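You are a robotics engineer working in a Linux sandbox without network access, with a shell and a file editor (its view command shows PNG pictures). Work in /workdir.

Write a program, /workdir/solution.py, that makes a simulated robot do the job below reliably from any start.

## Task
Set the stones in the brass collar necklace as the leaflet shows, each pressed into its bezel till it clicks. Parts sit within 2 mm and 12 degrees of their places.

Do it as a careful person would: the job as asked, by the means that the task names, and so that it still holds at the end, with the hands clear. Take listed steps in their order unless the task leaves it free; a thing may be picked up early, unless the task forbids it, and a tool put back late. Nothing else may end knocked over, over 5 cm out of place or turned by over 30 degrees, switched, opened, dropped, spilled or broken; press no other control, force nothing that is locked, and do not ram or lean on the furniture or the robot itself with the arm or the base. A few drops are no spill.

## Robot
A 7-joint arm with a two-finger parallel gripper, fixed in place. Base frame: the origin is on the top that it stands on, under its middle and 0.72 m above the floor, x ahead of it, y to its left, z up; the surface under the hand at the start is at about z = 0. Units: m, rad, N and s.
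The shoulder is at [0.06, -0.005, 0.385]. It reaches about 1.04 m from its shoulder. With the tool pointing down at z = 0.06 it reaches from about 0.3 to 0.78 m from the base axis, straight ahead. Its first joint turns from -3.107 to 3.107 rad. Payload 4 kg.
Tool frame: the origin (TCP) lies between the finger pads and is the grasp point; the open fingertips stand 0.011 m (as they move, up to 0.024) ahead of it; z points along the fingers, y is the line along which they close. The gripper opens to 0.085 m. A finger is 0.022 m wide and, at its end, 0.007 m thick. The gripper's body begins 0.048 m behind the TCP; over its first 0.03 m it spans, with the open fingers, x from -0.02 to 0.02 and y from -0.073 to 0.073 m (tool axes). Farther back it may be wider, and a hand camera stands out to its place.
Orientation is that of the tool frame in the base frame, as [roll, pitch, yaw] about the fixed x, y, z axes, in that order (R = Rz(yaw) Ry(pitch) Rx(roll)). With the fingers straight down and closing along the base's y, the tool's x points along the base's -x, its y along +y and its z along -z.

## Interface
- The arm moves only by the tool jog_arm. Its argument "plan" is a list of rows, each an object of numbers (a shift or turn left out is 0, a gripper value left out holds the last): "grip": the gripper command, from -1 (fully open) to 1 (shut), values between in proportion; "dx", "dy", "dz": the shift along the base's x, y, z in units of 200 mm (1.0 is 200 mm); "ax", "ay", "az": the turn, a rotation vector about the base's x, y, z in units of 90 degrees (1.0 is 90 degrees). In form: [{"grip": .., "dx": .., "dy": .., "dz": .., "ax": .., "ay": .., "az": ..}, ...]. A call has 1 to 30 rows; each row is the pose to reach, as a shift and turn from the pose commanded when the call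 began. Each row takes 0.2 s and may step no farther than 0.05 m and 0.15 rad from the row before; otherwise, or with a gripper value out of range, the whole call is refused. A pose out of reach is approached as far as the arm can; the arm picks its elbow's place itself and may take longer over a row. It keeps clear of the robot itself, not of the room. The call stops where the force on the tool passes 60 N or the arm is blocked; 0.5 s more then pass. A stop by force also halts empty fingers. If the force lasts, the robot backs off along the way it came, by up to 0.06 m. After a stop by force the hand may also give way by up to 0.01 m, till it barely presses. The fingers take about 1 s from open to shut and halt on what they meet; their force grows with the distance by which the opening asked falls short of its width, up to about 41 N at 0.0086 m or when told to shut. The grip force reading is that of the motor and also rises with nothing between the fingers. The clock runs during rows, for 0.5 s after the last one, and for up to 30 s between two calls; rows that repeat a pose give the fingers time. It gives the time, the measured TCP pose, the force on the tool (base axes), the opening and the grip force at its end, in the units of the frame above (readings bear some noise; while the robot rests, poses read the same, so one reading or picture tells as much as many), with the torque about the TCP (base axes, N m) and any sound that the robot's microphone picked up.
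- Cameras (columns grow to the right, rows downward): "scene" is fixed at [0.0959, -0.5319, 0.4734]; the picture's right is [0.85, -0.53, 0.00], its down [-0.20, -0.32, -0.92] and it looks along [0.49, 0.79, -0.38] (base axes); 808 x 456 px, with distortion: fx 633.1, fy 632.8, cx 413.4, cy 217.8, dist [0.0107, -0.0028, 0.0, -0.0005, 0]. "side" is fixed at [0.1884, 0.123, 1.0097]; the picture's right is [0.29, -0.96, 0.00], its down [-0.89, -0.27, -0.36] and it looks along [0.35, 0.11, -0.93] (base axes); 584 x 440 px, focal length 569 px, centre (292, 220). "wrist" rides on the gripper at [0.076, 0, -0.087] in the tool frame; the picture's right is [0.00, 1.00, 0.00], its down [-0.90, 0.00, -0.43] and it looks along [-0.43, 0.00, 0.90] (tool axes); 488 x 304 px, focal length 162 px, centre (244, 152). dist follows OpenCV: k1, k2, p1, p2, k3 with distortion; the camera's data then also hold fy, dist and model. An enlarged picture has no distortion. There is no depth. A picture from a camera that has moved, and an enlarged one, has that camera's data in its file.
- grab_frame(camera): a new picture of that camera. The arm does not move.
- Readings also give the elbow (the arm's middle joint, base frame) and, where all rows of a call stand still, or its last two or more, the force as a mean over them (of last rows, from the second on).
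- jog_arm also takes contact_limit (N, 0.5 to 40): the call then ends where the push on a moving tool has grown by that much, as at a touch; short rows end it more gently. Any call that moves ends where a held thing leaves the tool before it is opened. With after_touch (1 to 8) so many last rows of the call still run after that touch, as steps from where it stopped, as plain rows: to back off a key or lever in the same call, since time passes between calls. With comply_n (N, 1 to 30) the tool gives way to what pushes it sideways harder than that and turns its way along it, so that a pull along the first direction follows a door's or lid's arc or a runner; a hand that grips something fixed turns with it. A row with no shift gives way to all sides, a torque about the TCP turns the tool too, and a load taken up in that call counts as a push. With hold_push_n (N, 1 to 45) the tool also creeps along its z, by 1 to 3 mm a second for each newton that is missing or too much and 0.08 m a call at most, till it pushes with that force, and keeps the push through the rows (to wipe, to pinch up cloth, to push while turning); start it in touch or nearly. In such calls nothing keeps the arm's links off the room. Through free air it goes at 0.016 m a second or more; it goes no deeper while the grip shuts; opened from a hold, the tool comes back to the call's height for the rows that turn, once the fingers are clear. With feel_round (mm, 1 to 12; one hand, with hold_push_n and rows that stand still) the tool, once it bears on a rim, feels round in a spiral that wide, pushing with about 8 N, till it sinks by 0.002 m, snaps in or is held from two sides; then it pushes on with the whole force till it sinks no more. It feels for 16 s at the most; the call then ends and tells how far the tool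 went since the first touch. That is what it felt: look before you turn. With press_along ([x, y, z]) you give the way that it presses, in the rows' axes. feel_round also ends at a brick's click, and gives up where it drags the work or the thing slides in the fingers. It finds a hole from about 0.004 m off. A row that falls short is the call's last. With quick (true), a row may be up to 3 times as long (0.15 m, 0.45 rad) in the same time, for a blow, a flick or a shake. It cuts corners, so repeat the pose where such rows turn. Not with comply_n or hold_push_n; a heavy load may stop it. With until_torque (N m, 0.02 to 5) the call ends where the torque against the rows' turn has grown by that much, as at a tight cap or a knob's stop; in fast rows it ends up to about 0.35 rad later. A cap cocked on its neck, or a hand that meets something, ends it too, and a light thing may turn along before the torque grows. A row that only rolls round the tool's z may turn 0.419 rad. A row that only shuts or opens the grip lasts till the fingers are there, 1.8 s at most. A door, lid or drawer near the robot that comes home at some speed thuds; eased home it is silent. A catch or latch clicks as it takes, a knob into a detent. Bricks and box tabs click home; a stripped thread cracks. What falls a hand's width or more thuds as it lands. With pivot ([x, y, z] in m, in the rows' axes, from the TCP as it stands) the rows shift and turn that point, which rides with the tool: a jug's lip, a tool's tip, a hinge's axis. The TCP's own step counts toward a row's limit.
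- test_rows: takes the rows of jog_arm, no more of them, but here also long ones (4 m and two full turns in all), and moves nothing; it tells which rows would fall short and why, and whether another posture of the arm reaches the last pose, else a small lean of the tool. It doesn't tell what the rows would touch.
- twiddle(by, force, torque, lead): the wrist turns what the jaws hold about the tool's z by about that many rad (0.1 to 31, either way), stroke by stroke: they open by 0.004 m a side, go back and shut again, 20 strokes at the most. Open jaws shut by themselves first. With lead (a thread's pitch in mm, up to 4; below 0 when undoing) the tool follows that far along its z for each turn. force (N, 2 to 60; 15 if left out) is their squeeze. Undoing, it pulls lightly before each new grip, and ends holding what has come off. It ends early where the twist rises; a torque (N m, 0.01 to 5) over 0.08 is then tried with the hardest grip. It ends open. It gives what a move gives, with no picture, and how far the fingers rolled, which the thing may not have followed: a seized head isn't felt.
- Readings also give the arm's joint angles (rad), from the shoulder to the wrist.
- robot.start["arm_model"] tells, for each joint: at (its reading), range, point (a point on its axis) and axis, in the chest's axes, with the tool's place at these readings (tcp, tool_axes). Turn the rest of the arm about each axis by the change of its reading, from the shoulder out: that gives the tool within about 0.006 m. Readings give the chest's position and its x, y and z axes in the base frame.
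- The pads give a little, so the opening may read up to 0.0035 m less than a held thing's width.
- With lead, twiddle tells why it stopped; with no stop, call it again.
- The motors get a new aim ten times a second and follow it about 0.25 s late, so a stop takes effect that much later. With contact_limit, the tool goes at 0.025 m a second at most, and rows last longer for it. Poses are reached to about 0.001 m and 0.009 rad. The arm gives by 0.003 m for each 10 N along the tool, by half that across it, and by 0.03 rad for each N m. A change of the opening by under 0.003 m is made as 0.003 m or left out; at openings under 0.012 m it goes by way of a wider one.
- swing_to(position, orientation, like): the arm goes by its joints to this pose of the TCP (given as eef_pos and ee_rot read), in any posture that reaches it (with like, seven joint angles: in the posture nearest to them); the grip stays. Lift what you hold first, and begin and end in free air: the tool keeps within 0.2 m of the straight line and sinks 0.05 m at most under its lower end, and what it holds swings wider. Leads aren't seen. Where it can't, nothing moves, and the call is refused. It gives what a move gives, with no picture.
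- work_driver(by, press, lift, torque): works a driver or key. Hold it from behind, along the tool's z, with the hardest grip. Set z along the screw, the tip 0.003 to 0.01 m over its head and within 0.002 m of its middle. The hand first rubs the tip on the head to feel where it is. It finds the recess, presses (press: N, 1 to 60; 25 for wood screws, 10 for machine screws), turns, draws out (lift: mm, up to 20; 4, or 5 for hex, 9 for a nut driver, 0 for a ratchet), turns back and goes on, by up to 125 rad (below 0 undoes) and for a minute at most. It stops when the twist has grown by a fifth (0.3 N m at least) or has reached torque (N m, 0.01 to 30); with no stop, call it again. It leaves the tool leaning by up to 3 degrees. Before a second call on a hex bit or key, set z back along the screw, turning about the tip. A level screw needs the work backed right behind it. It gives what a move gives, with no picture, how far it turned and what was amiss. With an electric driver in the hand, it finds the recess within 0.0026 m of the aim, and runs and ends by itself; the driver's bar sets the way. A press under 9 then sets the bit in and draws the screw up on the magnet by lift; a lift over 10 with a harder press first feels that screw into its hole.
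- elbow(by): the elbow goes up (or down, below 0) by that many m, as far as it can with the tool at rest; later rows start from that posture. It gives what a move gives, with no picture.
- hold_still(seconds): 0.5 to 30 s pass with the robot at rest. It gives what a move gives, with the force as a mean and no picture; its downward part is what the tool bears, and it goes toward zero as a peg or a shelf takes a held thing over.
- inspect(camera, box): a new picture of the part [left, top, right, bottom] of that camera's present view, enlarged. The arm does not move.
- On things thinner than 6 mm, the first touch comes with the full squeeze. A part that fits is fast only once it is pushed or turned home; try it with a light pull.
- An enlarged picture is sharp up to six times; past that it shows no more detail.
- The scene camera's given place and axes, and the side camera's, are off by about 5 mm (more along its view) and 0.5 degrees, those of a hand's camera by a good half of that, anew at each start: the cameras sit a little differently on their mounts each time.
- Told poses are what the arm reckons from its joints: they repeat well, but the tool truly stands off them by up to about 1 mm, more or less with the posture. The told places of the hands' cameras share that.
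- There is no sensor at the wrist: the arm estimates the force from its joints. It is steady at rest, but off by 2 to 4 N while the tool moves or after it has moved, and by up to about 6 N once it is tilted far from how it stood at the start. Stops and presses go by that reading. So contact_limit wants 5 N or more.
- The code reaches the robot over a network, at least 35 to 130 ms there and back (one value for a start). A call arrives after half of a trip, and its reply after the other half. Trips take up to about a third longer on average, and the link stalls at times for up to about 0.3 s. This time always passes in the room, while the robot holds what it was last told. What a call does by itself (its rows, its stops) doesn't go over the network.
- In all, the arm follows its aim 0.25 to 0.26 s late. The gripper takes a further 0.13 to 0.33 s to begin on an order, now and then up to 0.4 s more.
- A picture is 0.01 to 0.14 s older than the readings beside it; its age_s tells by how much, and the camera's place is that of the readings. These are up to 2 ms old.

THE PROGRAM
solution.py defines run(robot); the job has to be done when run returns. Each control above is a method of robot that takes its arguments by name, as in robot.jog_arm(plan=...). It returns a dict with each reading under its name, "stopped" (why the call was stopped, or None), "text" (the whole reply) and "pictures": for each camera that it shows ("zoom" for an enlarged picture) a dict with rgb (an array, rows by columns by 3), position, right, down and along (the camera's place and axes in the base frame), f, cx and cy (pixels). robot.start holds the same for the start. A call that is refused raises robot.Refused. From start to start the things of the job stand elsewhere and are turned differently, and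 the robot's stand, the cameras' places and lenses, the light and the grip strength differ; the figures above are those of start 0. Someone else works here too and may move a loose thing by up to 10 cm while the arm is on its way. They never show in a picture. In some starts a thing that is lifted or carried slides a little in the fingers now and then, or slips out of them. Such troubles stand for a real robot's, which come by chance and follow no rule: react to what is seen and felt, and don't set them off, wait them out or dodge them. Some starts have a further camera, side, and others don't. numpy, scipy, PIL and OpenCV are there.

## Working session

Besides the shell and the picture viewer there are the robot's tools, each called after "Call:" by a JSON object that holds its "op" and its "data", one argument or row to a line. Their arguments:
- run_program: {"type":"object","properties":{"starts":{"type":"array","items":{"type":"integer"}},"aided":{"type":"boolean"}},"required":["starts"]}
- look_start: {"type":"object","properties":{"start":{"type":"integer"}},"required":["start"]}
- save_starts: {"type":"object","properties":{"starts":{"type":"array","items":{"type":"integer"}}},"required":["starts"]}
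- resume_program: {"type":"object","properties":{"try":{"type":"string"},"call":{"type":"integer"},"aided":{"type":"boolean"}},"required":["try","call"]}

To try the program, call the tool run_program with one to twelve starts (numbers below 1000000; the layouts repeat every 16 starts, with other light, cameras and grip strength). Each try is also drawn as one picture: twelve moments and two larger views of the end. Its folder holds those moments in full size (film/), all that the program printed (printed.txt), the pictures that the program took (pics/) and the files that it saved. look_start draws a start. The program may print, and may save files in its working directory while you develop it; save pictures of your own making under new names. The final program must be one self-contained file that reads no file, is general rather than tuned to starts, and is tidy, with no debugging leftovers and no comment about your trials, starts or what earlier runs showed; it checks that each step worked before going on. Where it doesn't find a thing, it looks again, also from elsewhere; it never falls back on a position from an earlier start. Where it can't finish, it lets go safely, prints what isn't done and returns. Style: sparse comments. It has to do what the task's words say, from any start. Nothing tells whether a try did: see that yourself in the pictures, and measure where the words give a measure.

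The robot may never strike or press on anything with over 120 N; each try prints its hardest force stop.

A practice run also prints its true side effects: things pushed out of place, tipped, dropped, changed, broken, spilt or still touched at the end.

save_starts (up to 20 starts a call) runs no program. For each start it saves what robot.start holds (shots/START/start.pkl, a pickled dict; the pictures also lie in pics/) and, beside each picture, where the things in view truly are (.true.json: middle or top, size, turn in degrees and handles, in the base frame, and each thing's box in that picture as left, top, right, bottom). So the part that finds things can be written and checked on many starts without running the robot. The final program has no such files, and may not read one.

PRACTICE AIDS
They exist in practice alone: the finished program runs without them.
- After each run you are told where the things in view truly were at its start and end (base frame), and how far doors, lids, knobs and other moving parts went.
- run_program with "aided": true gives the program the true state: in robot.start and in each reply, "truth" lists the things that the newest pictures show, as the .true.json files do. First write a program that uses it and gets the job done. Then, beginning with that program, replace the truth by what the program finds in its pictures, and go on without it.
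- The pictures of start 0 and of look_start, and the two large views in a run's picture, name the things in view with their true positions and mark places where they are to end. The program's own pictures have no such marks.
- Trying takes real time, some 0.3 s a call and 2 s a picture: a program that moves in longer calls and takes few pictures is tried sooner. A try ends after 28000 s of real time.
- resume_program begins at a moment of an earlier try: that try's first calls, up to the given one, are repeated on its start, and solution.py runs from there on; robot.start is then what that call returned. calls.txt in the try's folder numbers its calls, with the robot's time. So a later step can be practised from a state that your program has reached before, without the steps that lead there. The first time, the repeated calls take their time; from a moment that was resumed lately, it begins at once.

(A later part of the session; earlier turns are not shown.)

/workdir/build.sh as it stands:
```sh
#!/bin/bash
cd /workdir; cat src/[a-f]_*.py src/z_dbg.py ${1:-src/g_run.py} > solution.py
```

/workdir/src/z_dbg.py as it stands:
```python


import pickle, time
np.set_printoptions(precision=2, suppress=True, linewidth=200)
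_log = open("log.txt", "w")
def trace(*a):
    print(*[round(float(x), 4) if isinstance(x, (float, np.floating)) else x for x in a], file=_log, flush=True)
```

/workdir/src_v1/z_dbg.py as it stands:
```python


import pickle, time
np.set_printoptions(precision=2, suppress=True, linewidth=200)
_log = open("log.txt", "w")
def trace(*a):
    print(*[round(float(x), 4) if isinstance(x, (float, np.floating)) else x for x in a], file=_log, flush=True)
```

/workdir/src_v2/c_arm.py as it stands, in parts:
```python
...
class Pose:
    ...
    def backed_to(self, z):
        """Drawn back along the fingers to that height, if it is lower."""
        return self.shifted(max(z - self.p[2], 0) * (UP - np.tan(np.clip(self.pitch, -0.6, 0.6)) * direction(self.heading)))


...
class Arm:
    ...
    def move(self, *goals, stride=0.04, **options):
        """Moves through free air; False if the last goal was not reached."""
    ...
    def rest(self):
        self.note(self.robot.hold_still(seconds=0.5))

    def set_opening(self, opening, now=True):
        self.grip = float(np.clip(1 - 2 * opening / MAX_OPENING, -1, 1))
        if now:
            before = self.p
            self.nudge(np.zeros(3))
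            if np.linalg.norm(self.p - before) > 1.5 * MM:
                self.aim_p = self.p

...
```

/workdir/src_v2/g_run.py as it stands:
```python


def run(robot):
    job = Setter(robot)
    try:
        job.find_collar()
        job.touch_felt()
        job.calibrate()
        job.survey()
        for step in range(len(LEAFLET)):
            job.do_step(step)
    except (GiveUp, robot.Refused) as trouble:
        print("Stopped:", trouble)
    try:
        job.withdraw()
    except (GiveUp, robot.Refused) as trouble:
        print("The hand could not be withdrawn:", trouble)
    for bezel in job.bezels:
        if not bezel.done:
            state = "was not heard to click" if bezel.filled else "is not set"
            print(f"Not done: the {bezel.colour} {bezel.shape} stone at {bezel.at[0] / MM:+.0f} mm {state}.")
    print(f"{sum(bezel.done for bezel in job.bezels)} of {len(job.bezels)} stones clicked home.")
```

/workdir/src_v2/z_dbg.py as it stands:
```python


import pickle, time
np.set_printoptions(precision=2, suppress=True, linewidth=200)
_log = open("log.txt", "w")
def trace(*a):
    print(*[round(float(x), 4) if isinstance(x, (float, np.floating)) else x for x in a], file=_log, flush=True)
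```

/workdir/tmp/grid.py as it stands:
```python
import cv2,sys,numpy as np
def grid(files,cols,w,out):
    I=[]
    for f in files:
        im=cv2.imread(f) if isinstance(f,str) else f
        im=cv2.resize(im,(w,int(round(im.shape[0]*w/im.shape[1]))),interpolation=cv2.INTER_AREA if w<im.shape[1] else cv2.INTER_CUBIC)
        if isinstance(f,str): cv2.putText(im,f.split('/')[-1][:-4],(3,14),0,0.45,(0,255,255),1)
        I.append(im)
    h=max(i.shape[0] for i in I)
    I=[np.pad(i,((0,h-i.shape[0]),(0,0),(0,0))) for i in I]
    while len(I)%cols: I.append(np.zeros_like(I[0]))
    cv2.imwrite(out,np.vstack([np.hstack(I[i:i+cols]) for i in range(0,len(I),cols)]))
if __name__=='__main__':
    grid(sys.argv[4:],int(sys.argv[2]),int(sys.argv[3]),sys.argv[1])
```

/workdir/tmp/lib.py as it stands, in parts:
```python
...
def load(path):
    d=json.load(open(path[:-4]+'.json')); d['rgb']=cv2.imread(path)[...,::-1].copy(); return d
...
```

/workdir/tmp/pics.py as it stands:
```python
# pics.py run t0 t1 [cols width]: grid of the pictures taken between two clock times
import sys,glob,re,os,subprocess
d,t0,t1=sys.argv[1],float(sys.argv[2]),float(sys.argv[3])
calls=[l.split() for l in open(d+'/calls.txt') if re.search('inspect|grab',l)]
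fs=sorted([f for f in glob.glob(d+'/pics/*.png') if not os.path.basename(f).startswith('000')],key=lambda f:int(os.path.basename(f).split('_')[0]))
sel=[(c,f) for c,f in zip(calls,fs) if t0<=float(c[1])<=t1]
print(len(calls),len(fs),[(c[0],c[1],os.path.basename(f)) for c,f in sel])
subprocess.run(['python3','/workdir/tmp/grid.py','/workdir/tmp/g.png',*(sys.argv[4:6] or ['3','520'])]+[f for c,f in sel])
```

```bash
cd /workdir; for r in 2 3 4 5; do grep -v "joints\|elbow\|route\|leans" runs/026_start$r/log.txt | grep -B4 -A1 "closed 0.0\|closed 0\.[0-9]" | grep "TRUE\|slant\|grasp\|closed\|missed" | cut -c1-170; done; echo; echo OK cases;  for r in 2 3 4 5; do grep -v "joints\|elbow\|route\|leans" runs/026_start$r/log.txt | grep -A4 "TRUE tilt 16[0-9]\|TRUE tilt 180" | grep "TRUE\|slant\|closed" | cut -c1-120 | paste - - - | grep -v "closed 0" | sed 's/  */ /g' | cut -c1-260; done
```

```text
  TRUE tilt 164 z [-1.9 14.1] off [ 0.13 -0.25] plate False
  slant [-0.15  0.04 -0.37] z -0.3689 miss 0.1497 yaw 0.0 edges 0.9821 con 0.6303
  grasp twist -119 pitch -0.45 0.9834 opening 0.0253 direct False foot [-10.14   0.    26.54]
  closed 0.0 of 15.2831 foot [-8.3   0.   32.28] F 24.4
  TRUE tilt 180 z [ 0.1 12.1] off [-0.05  0.17] plate False
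  slant [ 0.25  0.08 -0.58] z -0.5844 miss 0.2552 yaw 1.3904 edges 0.7679 con 0.5385
  grasp twist -83 pitch -0.6 0.9682 opening 0.0349 direct False foot [-8.98  0.   28.16]
  closed 0.0 of 24.932 foot [-9.35 -0.   27.57] F 23.5
  TRUE tilt 180 z [ 0.1 12.1] off [0.5  0.34] plate False
  slant [ 0.12  0.32 -0.05] z -0.0464 miss 0.3381 yaw 0.0 edges 1.0 con 0.7504
  grasp twist 74 pitch -0.6 0.9941 opening 0.0241 direct False foot [-9.18  0.   28.05]
  closed 0.0 of 14.0618 foot [-9.41 -0.   33.17] F 23.0
  TRUE tilt 164 z [-1.9 14.1] off [ 1.08 -0.43] plate False
  slant [-0.5  -0.43 -0.39] z -0.394 miss 0.6594 yaw 0.0 edges 1.0 con 0.835
  grasp twist -90 pitch -0.45 0.9717 opening 0.0251 direct False foot [-10.07   0.    26.59]
  closed 0.0 of 15.0666 foot [-9.08  0.   32.02] F 22.9
  TRUE tilt 164 z [-1.9 14.1] off [1.08 0.14] plate False
  slant [-0.41 -0.14 -0.41] z -0.4069 miss 0.4354 yaw 0.0 edges 0.875 con 0.3668
  grasp twist -107 pitch -0.45 0.9794 opening 0.0251 direct False foot [-10.11   0.    26.56]
  closed 0.0 of 15.084 foot [-8.51  0.   32.48] F 22.8
  TRUE tilt 0 z [ 4.1 16.1] off [ 0.45 -0.27] plate False
  slant [ 0.4  -0.27  1.12] z 1.1181 miss 0.5187 yaw -7.1276 edges 0.8393 con 0.5722
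  grasp twist -8 pitch -0.75 0.9776 opening 0.0341 direct False foot [-8.65  0.   28.72]
  closed 0.0 of 24.0917 foot [-8.49  0.   29.66] F 23.0
  TRUE tilt 131 z [-4.6 16.4] off [-0.14  0.42] plate False
  slant [-0.04 -0.23 -0.66] z -0.6613 miss 0.2255 yaw 0.0 edges 0.8214 con 0.1834
  grasp twist 123 pitch -0.75 0.97 opening 0.0252 direct False foot [-8.21  0.   29.3 ]
  closed 0.0 of 15.1851 foot [-6.17 -0.   32.31] F 20.5
  TRUE tilt 131 z [-4.6 16.4] off [-0.28 -0.35] plate False
  slant [ 0.02  0.01 -1.14] z -1.1449 miss 0.0306 yaw 0.0 edges 0.9643 con 0.6904
  grasp twist -4 pitch -0.75 0.97 opening 0.0202 direct False foot [-8.21  0.   29.3 ]
    missed by [ 2.23 -0.09  3.49] [ 2.3 -1.1  9. ]
  closed 0.0 of 15.1821 foot [-9.    0.   33.26] F 15.9
  TRUE tilt 164 z [-2.3 13.7] off [0.02 0.11] plate False
  slant [ 0.01  0.01 -0.98] z -0.9764 miss 0.0151 yaw 0.0 edges 1.0 con 0.7205
  grasp twist -88 pitch -0.45 0.9477 opening 0.025 direct False foot [-9.93  0.   26.71]
    missed by [ 0.12 -2.06  2.28] [ 0.7 -0.3  7.2]
  closed 0.0 of 14.991 foot [-7.5   0.   33.47] F 31.8
  TRUE tilt 164 z [-2.3 13.7] off [0.46 0.47] plate False
  slant [-0.04 -0.02 -0.47] z -0.4662 miss 0.0444 yaw 0.0 edges 0.9286 con 0.3854
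  grasp twist 53 pitch -0.75 0.8976 opening 0.0253 direct False foot [-7.64  0.   29.39]
  closed 0.0 of 15.2854 foot [-7.39  0.   32.3 ] F 34.7

OK cases
 TRUE tilt 180 z [ 0.1 12.1] off [-0.3 0.47] plate False	 slant [ 0.23 -0.27 -0.53] z -0.5277 miss 0.342 yaw 2.6738 edges 1.0 con 0.6497	 closed 19.9 of 19.6263 foot [-9.86 -0. 28.3 ] F 29.7
 TRUE tilt 180 z [ 0.1 12.1] off [-0.36 -0.2 ] plate False	 slant [-0.04 0.04 -0.52] z -0.5186 miss 0.0505 yaw -0.1222 edges 0.9643 con 0.5963	 closed 19.9 of 19.7063 foot [-8.96 0. 27.93] F 29.0
 TRUE tilt 180 z [ 0.1 12.1] off [-0.37 -0.53] plate False	 slant [-0.03 0.06 -0.66] z -0.6629 miss 0.0766 yaw -1.5508 edges 1.0 con 0.6771	 closed 23.2 of 23.2884 foot [-8.47 -0. 28. ] F 29.2
 TRUE tilt 180 z [ 0.1 12.1] off [-0.46 -0.81] plate False	 slant [ 0.14 -0.04 -0.22] z -0.2233 miss 0.1438 yaw -3.6898 edges 1.0 con 0.6566	 closed 23.2 of 23.3768 foot [-9.04 -0. 28.23] F 29.9
 TRUE tilt 180 z [ 0.1 12.1] off [0. 0.05] plate False	 slant [ 0.12 -0.07 -0.26] z -0.2631 miss 0.1326 yaw 1.2223 edges 1.0 con 0.6879	 closed 24.9 of 24.8308 foot [-8.47 0. 28.59] F 29.6
 TRUE tilt 164 z [-0.9 16.1] off [0.88 0.8 ] plate True	 slant [-0.14 -0.03 2.79] z 5.1852 miss 0.1463 yaw 0.0 edges 0.8214 con 0.5195	 slant [-0.33 -0. -0.28] z 3.5224 miss 0.3225 yaw 0.0 edges 1.0 con 0.9167
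 TRUE tilt 164 z [-1.9 14.1] off [ 0.47 -0.54] plate False	 slant [-0.11 -0.22 0.27] z 0.2735 miss 0.2417 yaw 0.0 edges 0.7321 con 0.6022	 closed 14.1 of 15.3259 foot [ 9.23 0. 25.96] F 32.3
 TRUE tilt 164 z [-0.9 16.1] off [ 0.77 -0.07] plate True	 slant [ 0.05 -0.02 1.61] z 4.0102 miss 0.0402 yaw 0.0 edges 0.9643 con 0.4938	 closed 14.1 of 13.97 foot [10.22 -0. 26.93] F 33.0
 TRUE tilt 164 z [-1.9 14.1] off [ 1.1 -0.65] plate False	 slant [-0.25 -0.16 -0.59] z -0.5899 miss 0.2935 yaw 0.0 edges 1.0 con 0.8083	 closed 14.1 of 15.2058 foot [-10.48 0. 26.08] F 33.2
 TRUE tilt 164 z [-1.9 14.1] off [0.96 0.06] plate False	 slant [ 0.02 0.17 -0.48] z -0.4831 miss 0.1741 yaw 0.0 edges 0.8393 con 0.3783	 TRUE tilt 164 z [-1.9 14.1] off [1.08 0.14] plate False
 slant [-0.27 0.36 0.22] z 0.2171 miss 0.4473 yaw 0.0 edges 1.0 con 0.9741	 closed 14.1 of 13.9989 foot [-9.97 0. 25.4 ] F 32.9	 TRUE tilt 180 z [ 0.1 12.1] off [ 1.1 -0.69] plate False
 slant [-0.35 0.38 -0.16] z -0.1565 miss 0.5205 yaw 0.0 edges 1.0 con 0.8353	 closed 13.7 of 14.4544 foot [-8.34 -0. 28.05] F 32.8	 TRUE tilt 164 z [-1.9 14.1] off [-0.07 0.39] plate False
 slant [-0.28 -0.07 -0.55] z -0.5545 miss 0.2832 yaw 0.0 edges 1.0 con 0.8626	 closed 14.1 of 14.9491 foot [-10.12 0. 26.7 ] F 32.4	
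 TRUE tilt 164 z [-2.6 13.4] off [ 0.16 -0.51] plate False	 slant [ 0.08 0.01 -0.65] z -0.6456 miss 0.0857 yaw 0.0 edges 1.0 con 0.4623	 closed 14.0 of 14.2255 foot [-12.12 0. 25.07] F 25.5
 TRUE tilt 164 z [-2.6 13.4] off [-1.02 -0.42] plate False	 slant [ 0.42 -0.11 1. ] z 1.0023 miss 0.411 yaw 0.0 edges 1.0 con 0.9526	 closed 14.4 of 15.037 foot [ 9.97 0. 25.61] F 26.0
 TRUE tilt 180 z [-0.6 11.4] off [-0.06 -0.15] plate False	 slant [-0.02 -0.01 -0.44] z -0.4425 miss 0.0221 yaw 0.0 edges 1.0 con 0.881	 closed 13.7 of 14.0049 foot [-9.13 -0. 28.73] F 25.7
 TRUE tilt 164 z [-2.3 13.7] off [0.13 0.6 ] plate False	 slant [-0.06 -0.05 -0.33] z -0.3321 miss 0.0943 yaw 0.0 edges 1.0 con 0.818	 closed 14.0 of 14.933 foot [-9.94 0. 26.96] F 43.2
 TRUE tilt 180 z [ 1.7 12.7] off [0.34 0.55] plate True	 slant [0.16 0.4 2.09] z 4.495 miss 0.4549 yaw -0.0611 edges 1.0 con 0.6212	 TRUE tilt 180 z [ 1.7 12.7] off [0.41 0.81] plate True
 slant [-0.1 0.03 1.96] z 4.3556 miss 0.0904 yaw 0.6799 edges 1.0 con 0.6185		
```

```bash
cd /workdir; grep -v "joints\|elbow\|route\|leans" runs/026_start3/log.txt | awk '/^1030 PICK/{f=1} f{print; n++} n>45{exit}' | cut -c1-200; echo ......; grep -v "joints\|elbow\|route\|leans" runs/026_start5/log.txt | awk '/^148 PICK/{f=1} f{print; n++} n>75{exit}' | cut -c1-200
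```

```text
1030 PICK white [ 48.1 -13.9] attempt 0
  top [51.64 51.53  0.  ] 90.2 edges 1.0 False
      > out of reach, approached as far as the arm can: row 1
      > out of reach, approached as far as the arm can: row 1
  examined 4 cost 0.4959 tilt 127.6841 level 0.0 edges 1.0 at [51.97 50.61  0.  ]
  TRUE tilt 131 z [-3.9 17.1] off [ 0.34 -0.24] plate False
  slant [ 1.72 -6.39 -0.07] z -0.0715 miss 6.6158 yaw 0.0 edges 0.4821 con 0.1912
  search white [0.05 0.05]
  search white (0.075, 0.065)
      > out of reach, approached as far as the arm can: row 1
  search white (-0.075, 0.065)
  search white (0.075, -0.075)
  search white (0.22, 0.065)
  search white (-0.075, -0.075)
  search white (0.22, -0.075)
  search white (-0.22, 0.065)
  search white (-0.22, -0.075)
  search white (np.float64(0.07), -0.21)
  search white (np.float64(-0.07), -0.21)
  search white (np.float64(0.21000000000000002), -0.21)
  search white (0.36, 0.08)
  search white (0.36, -0.06)
  search white (np.float64(-0.21000000000000002), -0.21)
  search white (0.36, -0.2)
  search white (-0.36, 0.08)
  search white (-0.36, -0.06)
  search white (-0.36, -0.2)
1131 PICK white [ 48.1 -13.9] attempt 1
  gone from the top view
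  search white [-0.29 -0.14]
  search white (-0.22, -0.075)
  search white (-0.22, 0.065)
  search white (-0.075, -0.075)
  search white (-0.075, 0.065)
  search white (0.075, -0.075)
  search white (0.075, 0.065)
  search white (0.22, -0.075)
  search white (0.22, 0.065)
1166 PICK white [ 48.1 -13.9] attempt 2
  gone from the top view
  search white [-0.07  0.02]
  search white (-0.075, 0.065)
  search white (-0.075, -0.075)
  search white (0.075, 0.065)
  search white (-0.22, 0.065)
  search white (0.075, -0.075)
......
148 PICK white [-48.1 -13.9] attempt 0
  top [ 81.32 -20.78   2.4 ] 135.1 edges 0.3929 False
  top [ 81.73 -31.78   2.4 ] 135.1 edges 0.5893 False
  top [ 48.76 -14.25   2.4 ] 135.1 edges 1.0 False
      > out of reach, approached as far as the arm can: row 1
      > out of reach, approached as far as the arm can: row 1
  examined 4 cost 1.9914 tilt 8.5863 level 2.4 edges 1.0 at [ 48.7  -14.46   2.4 ]
  TRUE tilt 0 z [ 3.7 15.7] off [87.95 48.15] plate True
  no grasp
177 PICK white [-48.1 -13.9] attempt 1
  top [145.06 -42.16   3.8 ] 135.1 edges 1.0 True
  slant [0.16 0.05 0.68] z 4.4752 miss 0.1632 yaw 0.0 edges 1.0 con 0.5006
  grasp twist -96 pitch 0.0 0.0 opening 0.024 direct True foot [ 0.   0.  28.2]
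  closed 14.0 of 13.97 foot [-0.65  0.   28.56] F 42.7
  held [-0.1  -0.13  0.  ] 0.0 edges 0.9464
  INJECTED DROP at [ 62.29 -29.45  54.  ] -0.1513
  LOST 0.0 [ 59.54 -28.29  53.8 ] None
  search white [ 0.06 -0.03]
  search white (0.075, -0.075)
  search white (0.075, 0.065)
      > out of reach, approached as far as the arm can: row 1
  search white (-0.075, -0.075)
  search white (-0.075, 0.065)
  search white (0.22, -0.075)
  search white (0.22, 0.065)
      > out of reach, approached as far as the arm can: row 1
  search white (-0.22, -0.075)
  search white (-0.22, 0.065)
230 PICK white [-48.1 -13.9] attempt 2
  gone from the top view
  search white [ 0.03 -0.05]
  search white (0.075, -0.075)
  search white (-0.075, -0.075)
  search white (0.075, 0.065)
  search white (-0.075, 0.065)
  search white (0.22, -0.075)
  search white (0.22, 0.065)
  search white (-0.22, -0.075)
  search white (-0.22, 0.065)
264 PICK white [-48.1 -13.9] attempt 3
  gone from the top view
  search white [-0.   -0.03]
  search white (-0.075, -0.075)
  search white (0.075, -0.075)
  search white (-0.075, 0.065)
  search white (0.075, 0.065)
  search white (-0.22, -0.075)
  search white (0.22, -0.075)
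  search white (-0.22, 0.065)
  search white (0.22, 0.065)
302 PICK white [-48.1 -13.9] attempt 4
  top [ 56.42 -90.75   2.4 ] 135.1 edges 0.8214 False
      > out of reach, approached as far as the arm can: row 1
  examined 4 cost 0.4042 tilt 11.9237 level 2.4 edges 0.8214 at [ 56.38 -90.73   2.4 ]
  TRUE tilt 90 z [-0.3 16.7] off [-1.34  0.75] plate True
  slant [0.24 0.11 1.75] z 4.1482 miss 0.2652 yaw 0.0 edges 0.7679 con 0.4887
  search white [ 0.06 -0.09]
  search white (0.075, -0.075)
      > out of reach, approached as far as the arm can: row 1
  search white (-0.075, -0.075)
  search white (0.075, 0.065)
  search white (0.22, -0.075)
  search white (-0.075, 0.065)
  search white (0.22, 0.065)
  search white (-0.22, -0.075)
  search white (-0.22, 0.065)
359 PICK white [-48.1 -13.9] attempt 5
  gone from the top view
  search white [ 0.04 -0.01]
  search white (0.075, -0.075)
  search white (0.075, 0.065)
  search white (-0.075, -0.075)
  search white (-0.075, 0.065)
  search white (0.22, -0.075)
  search white (0.22, 0.065)
  search white (-0.22, -0.075)
```

```bash
cd /workdir; grep -n "PICK" runs/026_start2/log.txt | head -8; awk '$2>215 && $2<300' runs/026_start2/calls.txt | cut -c1-150 | head -80; cat src/x3.py
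```

```text
37:61 PICK red [-66.2   4.2] attempt 0
50:82 PICK red [-66.2   4.2] attempt 1
69:121 PICK red [-66.2   4.2] attempt 2
101:181 PICK white [-48.1 -13.9] attempt 0
110:202 PICK white [-48.1 -13.9] attempt 1
125:225 PICK white [-48.1 -13.9] attempt 2
143:264 PICK white [-48.1 -13.9] attempt 3
161:296 PICK white [-48.1 -13.9] attempt 4
170 216.6 s jog_arm
171 218.7 s jog_arm
172 220.1 s jog_arm
173 222.2 s elbow
174 223.5 s jog_arm
175 224.6 s hold_still
176 224.7 s inspect
177 226.7 s jog_arm
178 227.7 s hold_still
179 227.8 s inspect
180 230.1 s jog_arm
181 231.2 s hold_still
182 231.3 s inspect
183 235.3 s jog_arm
184 236.4 s hold_still
185 236.4 s inspect
186 240.6 s jog_arm
187 241.7 s hold_still
188 241.8 s inspect
189 242.2 s grab_frame
190 246.9 s jog_arm
191 252.2 s jog_arm
192 254.1 s jog_arm
193 255.1 s hold_still
194 255.2 s inspect
195 256.0 s jog_arm
196 257.4 s jog_arm
197 258.5 s hold_still
198 260.3 s jog_arm
199 261.5 s jog_arm
200 263.4 s jog_arm
201 264.5 s hold_still
202 264.6 s inspect
203 266.1 s jog_arm
204 267.2 s hold_still
205 267.2 s inspect
206 269.7 s jog_arm
207 270.8 s hold_still
208 270.9 s inspect
209 275.4 s jog_arm
210 278.2 s jog_arm
211 279.4 s hold_still
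212 279.4 s inspect
213 282.2 s jog_arm
214 283.3 s hold_still
215 283.4 s inspect
216 283.8 s grab_frame
217 285.2 s jog_arm
218 286.2 s hold_still
219 286.3 s inspect
220 287.1 s jog_arm
221 288.7 s jog_arm
222 289.8 s hold_still
223 291.1 s jog_arm
224 292.0 s jog_arm
225 294.4 s jog_arm
226 295.5 s hold_still
227 295.5 s inspect
228 297.1 s jog_arm
229 298.1 s hold_still
230 298.2 s inspect


def run(robot):
    def pic(tag):
        r = robot.hold_still(seconds=0.5)
        trace(tag, r["eef_pos"], r["gripper_width"], r["grasp_force"], r["force"])
        robot.inspect(camera="wrist", box=[203, 150, 285, 201])
    pic("start")
    for w in (0.016, 0.013, 0.010, 0.005, 0.0):
        robot.jog_arm(plan=[{"grip": 1 - 2 * w / 0.085}])
        pic(w)
    robot.jog_arm(plan=[{"dz": 0.05}]); pic("up")
```

```bash
cd /workdir; cat > src/x8.py <<'EOF'


def run(robot):
    def pic(tag):
        r = robot.hold_still(seconds=0.5)
        T = robot.inspect(camera="wrist", box=[203, 135, 285, 186]).get("truth")
        T = T["things"] if isinstance(T, dict) else T
        T = min([t for t in T if t["name"].startswith("white")], key=lambda t: np.linalg.norm(np.array(t["centre"]) - r["eef_pos"]), default=None)
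        print(tag, r["eef_pos"], r["ee_rot"], r["gripper_width"], r["grasp_force"], r["force"], T)
    pic("start")
    for w in (0.021, 0.018, 0.015, 0.012, 0.0):
        robot.jog_arm(plan=[{"grip": 1 - 2 * w / 0.085}])
        pic(w)
    robot.jog_arm(plan=[{"dz": 0.05}]); pic("up")
EOF
./build.sh src/x8.py
```

```text
(no output)
```

Call:
{"op": "resume_program", "data": {
  "try": "026_start2",
  "call": 197,
  "aided": true
}}

```text
start 2: the program ran to its end; ended at 274 s after 20 calls; force stops 0; side effects: none; picture: runs/027_start2/film.png
truly, at the start (base frame, m): red round stone middle [0.581, 0.38, 0.034], turned -135.0 degrees; white round stone middle [0.418, 0.132, 0.034], turned -135.0 degrees; red round stone middle [0.337, 0.136, 0.034], turned -135.0 degrees; white round stone middle [0.704, 0.334, 0.034], turned -135.0 degrees; red round stone middle [0.662, 0.376, 0.034], turned -135.0 degrees; white round stone middle [0.658, 0.457, 0.034], turned -135.0 degrees; red round stone middle [0.421, 0.051, 0.034], turned -135.0 degrees; teal oval stone middle [0.298, 0.097, 0.034], turned -135.0 degrees; blue square stone middle [0.379, 0.093, 0.034], turned -135.0 degrees; teal oval stone middle [0.62, 0.418, 0.034], turned -135.0 degrees; blue square stone middle [0.743, 0.372, 0.034], turned -135.0 degrees; teal oval stone middle [0.701, 0.415, 0.034], turned -135.0 degrees; orange drop stone middle [0.376, 0.175, 0.034], turned -135.0 degrees; green drop stone middle [0.623, 0.337, 0.034], turned -135.0 degrees; orange drop stone middle [0.34, 0.054, 0.034], turned -135.0 degrees; brass collar middle [0.551, 0.204, 0.027], turned -135.0 degrees
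truly, at the end (base frame, m): red round stone middle [0.601, 0.248, 0.031], turned -158.0 degrees; white round stone middle [0.418, 0.132, 0.034], turned -135.0 degrees; red round stone middle [0.337, 0.136, 0.034], turned -135.0 degrees; white round stone middle [0.605, 0.225, 0.03], turned -58.0 degrees; red round stone middle [0.662, 0.376, 0.034], turned -135.0 degrees; white round stone middle [0.658, 0.457, 0.034], turned -135.0 degrees; red round stone middle [0.421, 0.051, 0.034], turned -135.0 degrees; teal oval stone middle [0.298, 0.097, 0.034], turned -135.0 degrees; blue square stone middle [0.379, 0.093, 0.034], turned -135.0 degrees; teal oval stone middle [0.62, 0.418, 0.034], turned -135.0 degrees; blue square stone middle [0.743, 0.372, 0.034], turned -135.0 degrees; teal oval stone middle [0.701, 0.415, 0.034], turned -135.0 degrees; orange drop stone middle [0.376, 0.175, 0.034], turned -135.0 degrees; green drop stone middle [0.623, 0.337, 0.034], turned -135.0 degrees; orange drop stone middle [0.34, 0.054, 0.034], turned -135.0 degrees; collar necklace project board middle [0.552, 0.203, 0.016], turned -135.0 degrees
start [0.5998, 0.208, 0.0516] [-3.142, 0.45, -1.906] 0.0249 0.0 [0.3, -1.6, 0.8] {'name': 'white round stone', 'centre': [0.604, 0.221, 0.03], 'size': [0.014, 0.014, 0.012], 'yaw': -24.0, 'tilt': 164, 'foot_top_z': [0.022, 0.038]}
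0.021 [0.5998, 0.208, 0.0516] [-3.142, 0.45, -1.906] 0.0207 0.1 [0.3, -1.6, 0.9] {'name': 'white round stone', 'centre': [0.604, 0.221, 0.03], 'size': [0.014, 0.014, 0.012], 'yaw': -24.0, 'tilt': 164, 'foot_top_z': [0.022, 0.038]}
0.018 [0.5998, 0.208, 0.0516] [-3.142, 0.45, -1.906] 0.0179 0.0 [0.3, -1.6, 0.8] {'name': 'white round stone', 'centre': [0.604, 0.221, 0.03], 'size': [0.014, 0.014, 0.012], 'yaw': -24.0, 'tilt': 164, 'foot_top_z': [0.022, 0.038]}
0.015 [0.5998, 0.208, 0.0516] [-3.142, 0.45, -1.906] 0.0148 0.0 [0.3, -1.6, 0.8] {'name': 'white round stone', 'centre': [0.604, 0.221, 0.03], 'size': [0.014, 0.014, 0.012], 'yaw': -24.0, 'tilt': 164, 'foot_top_z': [0.022, 0.038]}
0.012 [0.5999, 0.208, 0.0517] [-3.142, 0.45, -1.906] 0.0137 17.3 [0.2, -1.6, 0.7] {'name': 'white round stone', 'centre': [0.604, 0.221, 0.03], 'size': [0.014, 0.014, 0.012], 'yaw': -23.0, 'tilt': 163, 'foot_top_z': [0.021, 0.038]}
0.0 [0.6025, 0.207, 0.0571] [-3.135, 0.456, -1.906] 0.0 20.1 [1.0, -3.3, 8.6] {'name': 'white round stone', 'centre': [0.609, 0.223, 0.03], 'size': [0.014, 0.014, 0.012], 'yaw': -71.0, 'tilt': 129, 'foot_top_z': [0.019, 0.042]}
up [0.6, 0.2089, 0.0608] [3.141, 0.45, -1.906] 0.0 8.5 [1.0, -0.8, -0.5] {'name': 'white round stone', 'centre': [0.605, 0.225, 0.03], 'size': [0.014, 0.014, 0.012], 'yaw': -58.0, 'tilt': 164, 'foot_top_z': [0.022, 0.038]}
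```

```bash
cd /workdir; ls runs/027_start2/pics | tail -9; python3 tmp/grid.py tmp/g.png 4 400 $(ls runs/027_start2/pics/*zoom.png | tail -7)
cat > src/x8.py <<'EOF'


def run(robot):
    arm = Arm(dict_robot(robot))
    def pic(tag):
        arm.rest(); r = arm.state
        T = robot.inspect(camera="wrist", box=[203, 135, 285, 186]).get("truth")
        T = T["things"] if isinstance(T, dict) else T
        T = min([t for t in T if t["name"].startswith("white")], key=lambda t: np.linalg.norm(np.array(t["centre"]) - r["eef_pos"]), default=None)
        print(tag, r["gripper_width"], r["grasp_force"], r["force"], T and (np.round((np.array(T["centre"]) - arm.p) @ arm.R * 1e3, 1), T["tilt"]))
    pic("start")
    arm.set_opening(0.0115); pic("closed")
    p = arm.pose
    arm.move(p.backed_to(0.09), stride=0.015); pic("up")
    arm.move(Pose(arm.p, p.heading, 0.5)); pic("turned")
    for w in (0.008, 0.005, 0.0):
        arm.set_opening(w); pic(w)


def dict_robot(robot):
    first = pickle.load(open("/workdir/shots/2/start.pkl", "rb"))
    for k in ("arm_model", "pictures"):
        if k not in robot.start or not robot.start[k]: robot.start[k] = first[k]
    return robot
EOF
ls shots | head -20; ./build.sh src/x8.py
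```

```text
239_zoom.png
242_zoom.json
242_zoom.png
245_zoom.json
245_zoom.png
248_zoom.json
248_zoom.png
251_zoom.json
251_zoom.png
0
1
10
11
12
13
14
15
2
3
4
5
6
7
8
9
```

View /workdir/tmp/g.png

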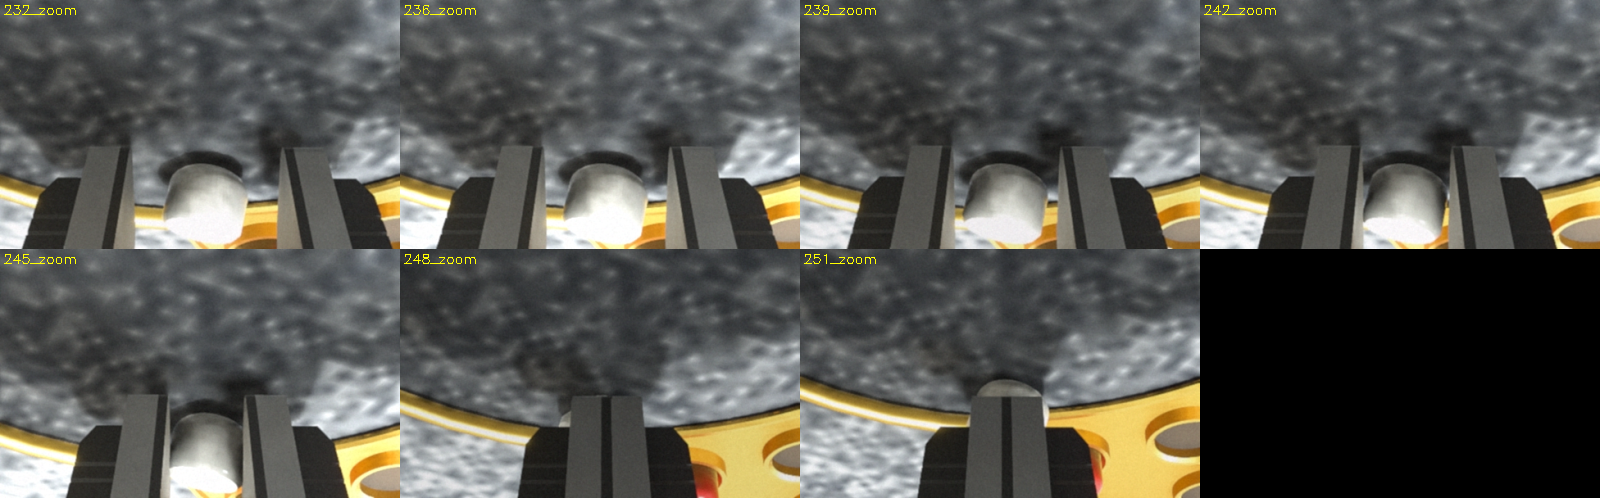

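Call:
{"op": "resume_program", "data": {
  "try": "026_start2",
  "call": 197,
  "aided": true
}}

```text
start 2: the program ran to its end; ended at 274 s after 20 calls; force stops 0; side effects: none; picture: runs/028_start2/film.png
truly, at the start (base frame, m): red round stone middle [0.581, 0.38, 0.034], turned -135.0 degrees; white round stone middle [0.418, 0.132, 0.034], turned -135.0 degrees; red round stone middle [0.337, 0.136, 0.034], turned -135.0 degrees; white round stone middle [0.704, 0.334, 0.034], turned -135.0 degrees; red round stone middle [0.662, 0.376, 0.034], turned -135.0 degrees; white round stone middle [0.658, 0.457, 0.034], turned -135.0 degrees; red round stone middle [0.421, 0.051, 0.034], turned -135.0 degrees; teal oval stone middle [0.298, 0.097, 0.034], turned -135.0 degrees; blue square stone middle [0.379, 0.093, 0.034], turned -135.0 degrees; teal oval stone middle [0.62, 0.418, 0.034], turned -135.0 degrees; blue square stone middle [0.743, 0.372, 0.034], turned -135.0 degrees; teal oval stone middle [0.701, 0.415, 0.034], turned -135.0 degrees; orange drop stone middle [0.376, 0.175, 0.034], turned -135.0 degrees; green drop stone middle [0.623, 0.337, 0.034], turned -135.0 degrees; orange drop stone middle [0.34, 0.054, 0.034], turned -135.0 degrees; brass collar middle [0.551, 0.204, 0.027], turned -135.0 degrees
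truly, at the end (base frame, m): red round stone middle [0.601, 0.248, 0.031], turned -158.0 degrees; white round stone middle [0.418, 0.132, 0.034], turned -135.0 degrees; red round stone middle [0.337, 0.136, 0.034], turned -135.0 degrees; white round stone middle [0.558, 0.216, 0.03], turned -164.0 degrees; red round stone middle [0.662, 0.376, 0.034], turned -135.0 degrees; white round stone middle [0.658, 0.457, 0.034], turned -135.0 degrees; red round stone middle [0.421, 0.051, 0.034], turned -135.0 degrees; teal oval stone middle [0.298, 0.097, 0.034], turned -135.0 degrees; blue square stone middle [0.379, 0.093, 0.034], turned -135.0 degrees; teal oval stone middle [0.62, 0.418, 0.034], turned -135.0 degrees; blue square stone middle [0.743, 0.372, 0.034], turned -135.0 degrees; teal oval stone middle [0.701, 0.415, 0.034], turned -135.0 degrees; orange drop stone middle [0.376, 0.175, 0.034], turned -135.0 degrees; green drop stone middle [0.623, 0.337, 0.034], turned -135.0 degrees; orange drop stone middle [0.34, 0.054, 0.034], turned -135.0 degrees; collar necklace project board middle [0.552, 0.203, 0.016], turned -135.0 degrees
start 0.0249 0.0 [0.3, -1.6, 0.8] (array([-2.9,  0.3, 25.4]), 164)
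closed 0.0137 17.7 [0.5, -1.5, 1.1] (array([-2.8,  0.3, 25.5]), 162)
up 0.0137 17.4 [1.1, 0.0, 0.2] (array([-2.9,  0.3, 25.4]), 162)
turned 0.0137 17.3 [-1.0, 2.0, -0.1] (array([-3.1,  0.9, 25.8]), 113)
0.008 0.0137 17.2 [-1.0, 2.1, -0.1] (array([-3.3,  1. , 25.7]), 113)
0.005 0.0045 0.0 [-1.0, 2.1, 0.0] (array([-38.3,  42.1,  46.5]), 0)
0.0 0.0 24.6 [-0.9, 2.0, 0.0] (array([-38.3,  42.1,  46.5]), 0)
```

```bash
cd /workdir; python3 tmp/pics.py runs/026_start3 1030 1085 4 400; cp tmp/g.png tmp/a.png; python3 tmp/pics.py runs/026_start5 195 310 5 320 | cut -c1-600; cp tmp/g.png tmp/b.png
```

```text
1263 1263 [('759', '1032.8', '817_zoom.png'), ('763', '1038.2', '822_zoom.png'), ('768', '1047.0', '827_zoom.png'), ('771', '1051.9', '830_zoom.png'), ('772', '1052.3', '831_wrist.png'), ('775', '1056.2', '834_zoom.png'), ('778', '1060.7', '837_zoom.png'), ('782', '1065.1', '841_zoom.png'), ('785', '1068.4', '844_zoom.png'), ('788', '1071.9', '847_zoom.png'), ('791', '1075.6', '850_zoom.png'), ('794', '1079.8', '853_zoom.png'), ('797', '1084.2', '856_zoom.png')]
728 728 [('161', '198.9', '189_zoom.png'), ('164', '201.6', '192_zoom.png'), ('168', '206.2', '197_zoom.png'), ('171', '209.6', '200_zoom.png'), ('174', '212.9', '203_zoom.png'), ('177', '216.8', '207_zoom.png'), ('181', '222.3', '211_zoom.png'), ('184', '227.0', '214_zoom.png'), ('187', '230.4', '218_zoom.png'), ('190', '234.3', '221_zoom.png'), ('193', '236.8', '224_zoom.png'), ('196', '239.4', '227_zoom.png'), ('199', '242.6', '231_zoom.png'), ('202', '246.3', '234_zoom.png'), ('205', '249.3', '237_zoom.png'), ('208', '253.3', '240_zoom.png'), ('211', '256.5', '244_zoom.png'), ('214', '261.
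```

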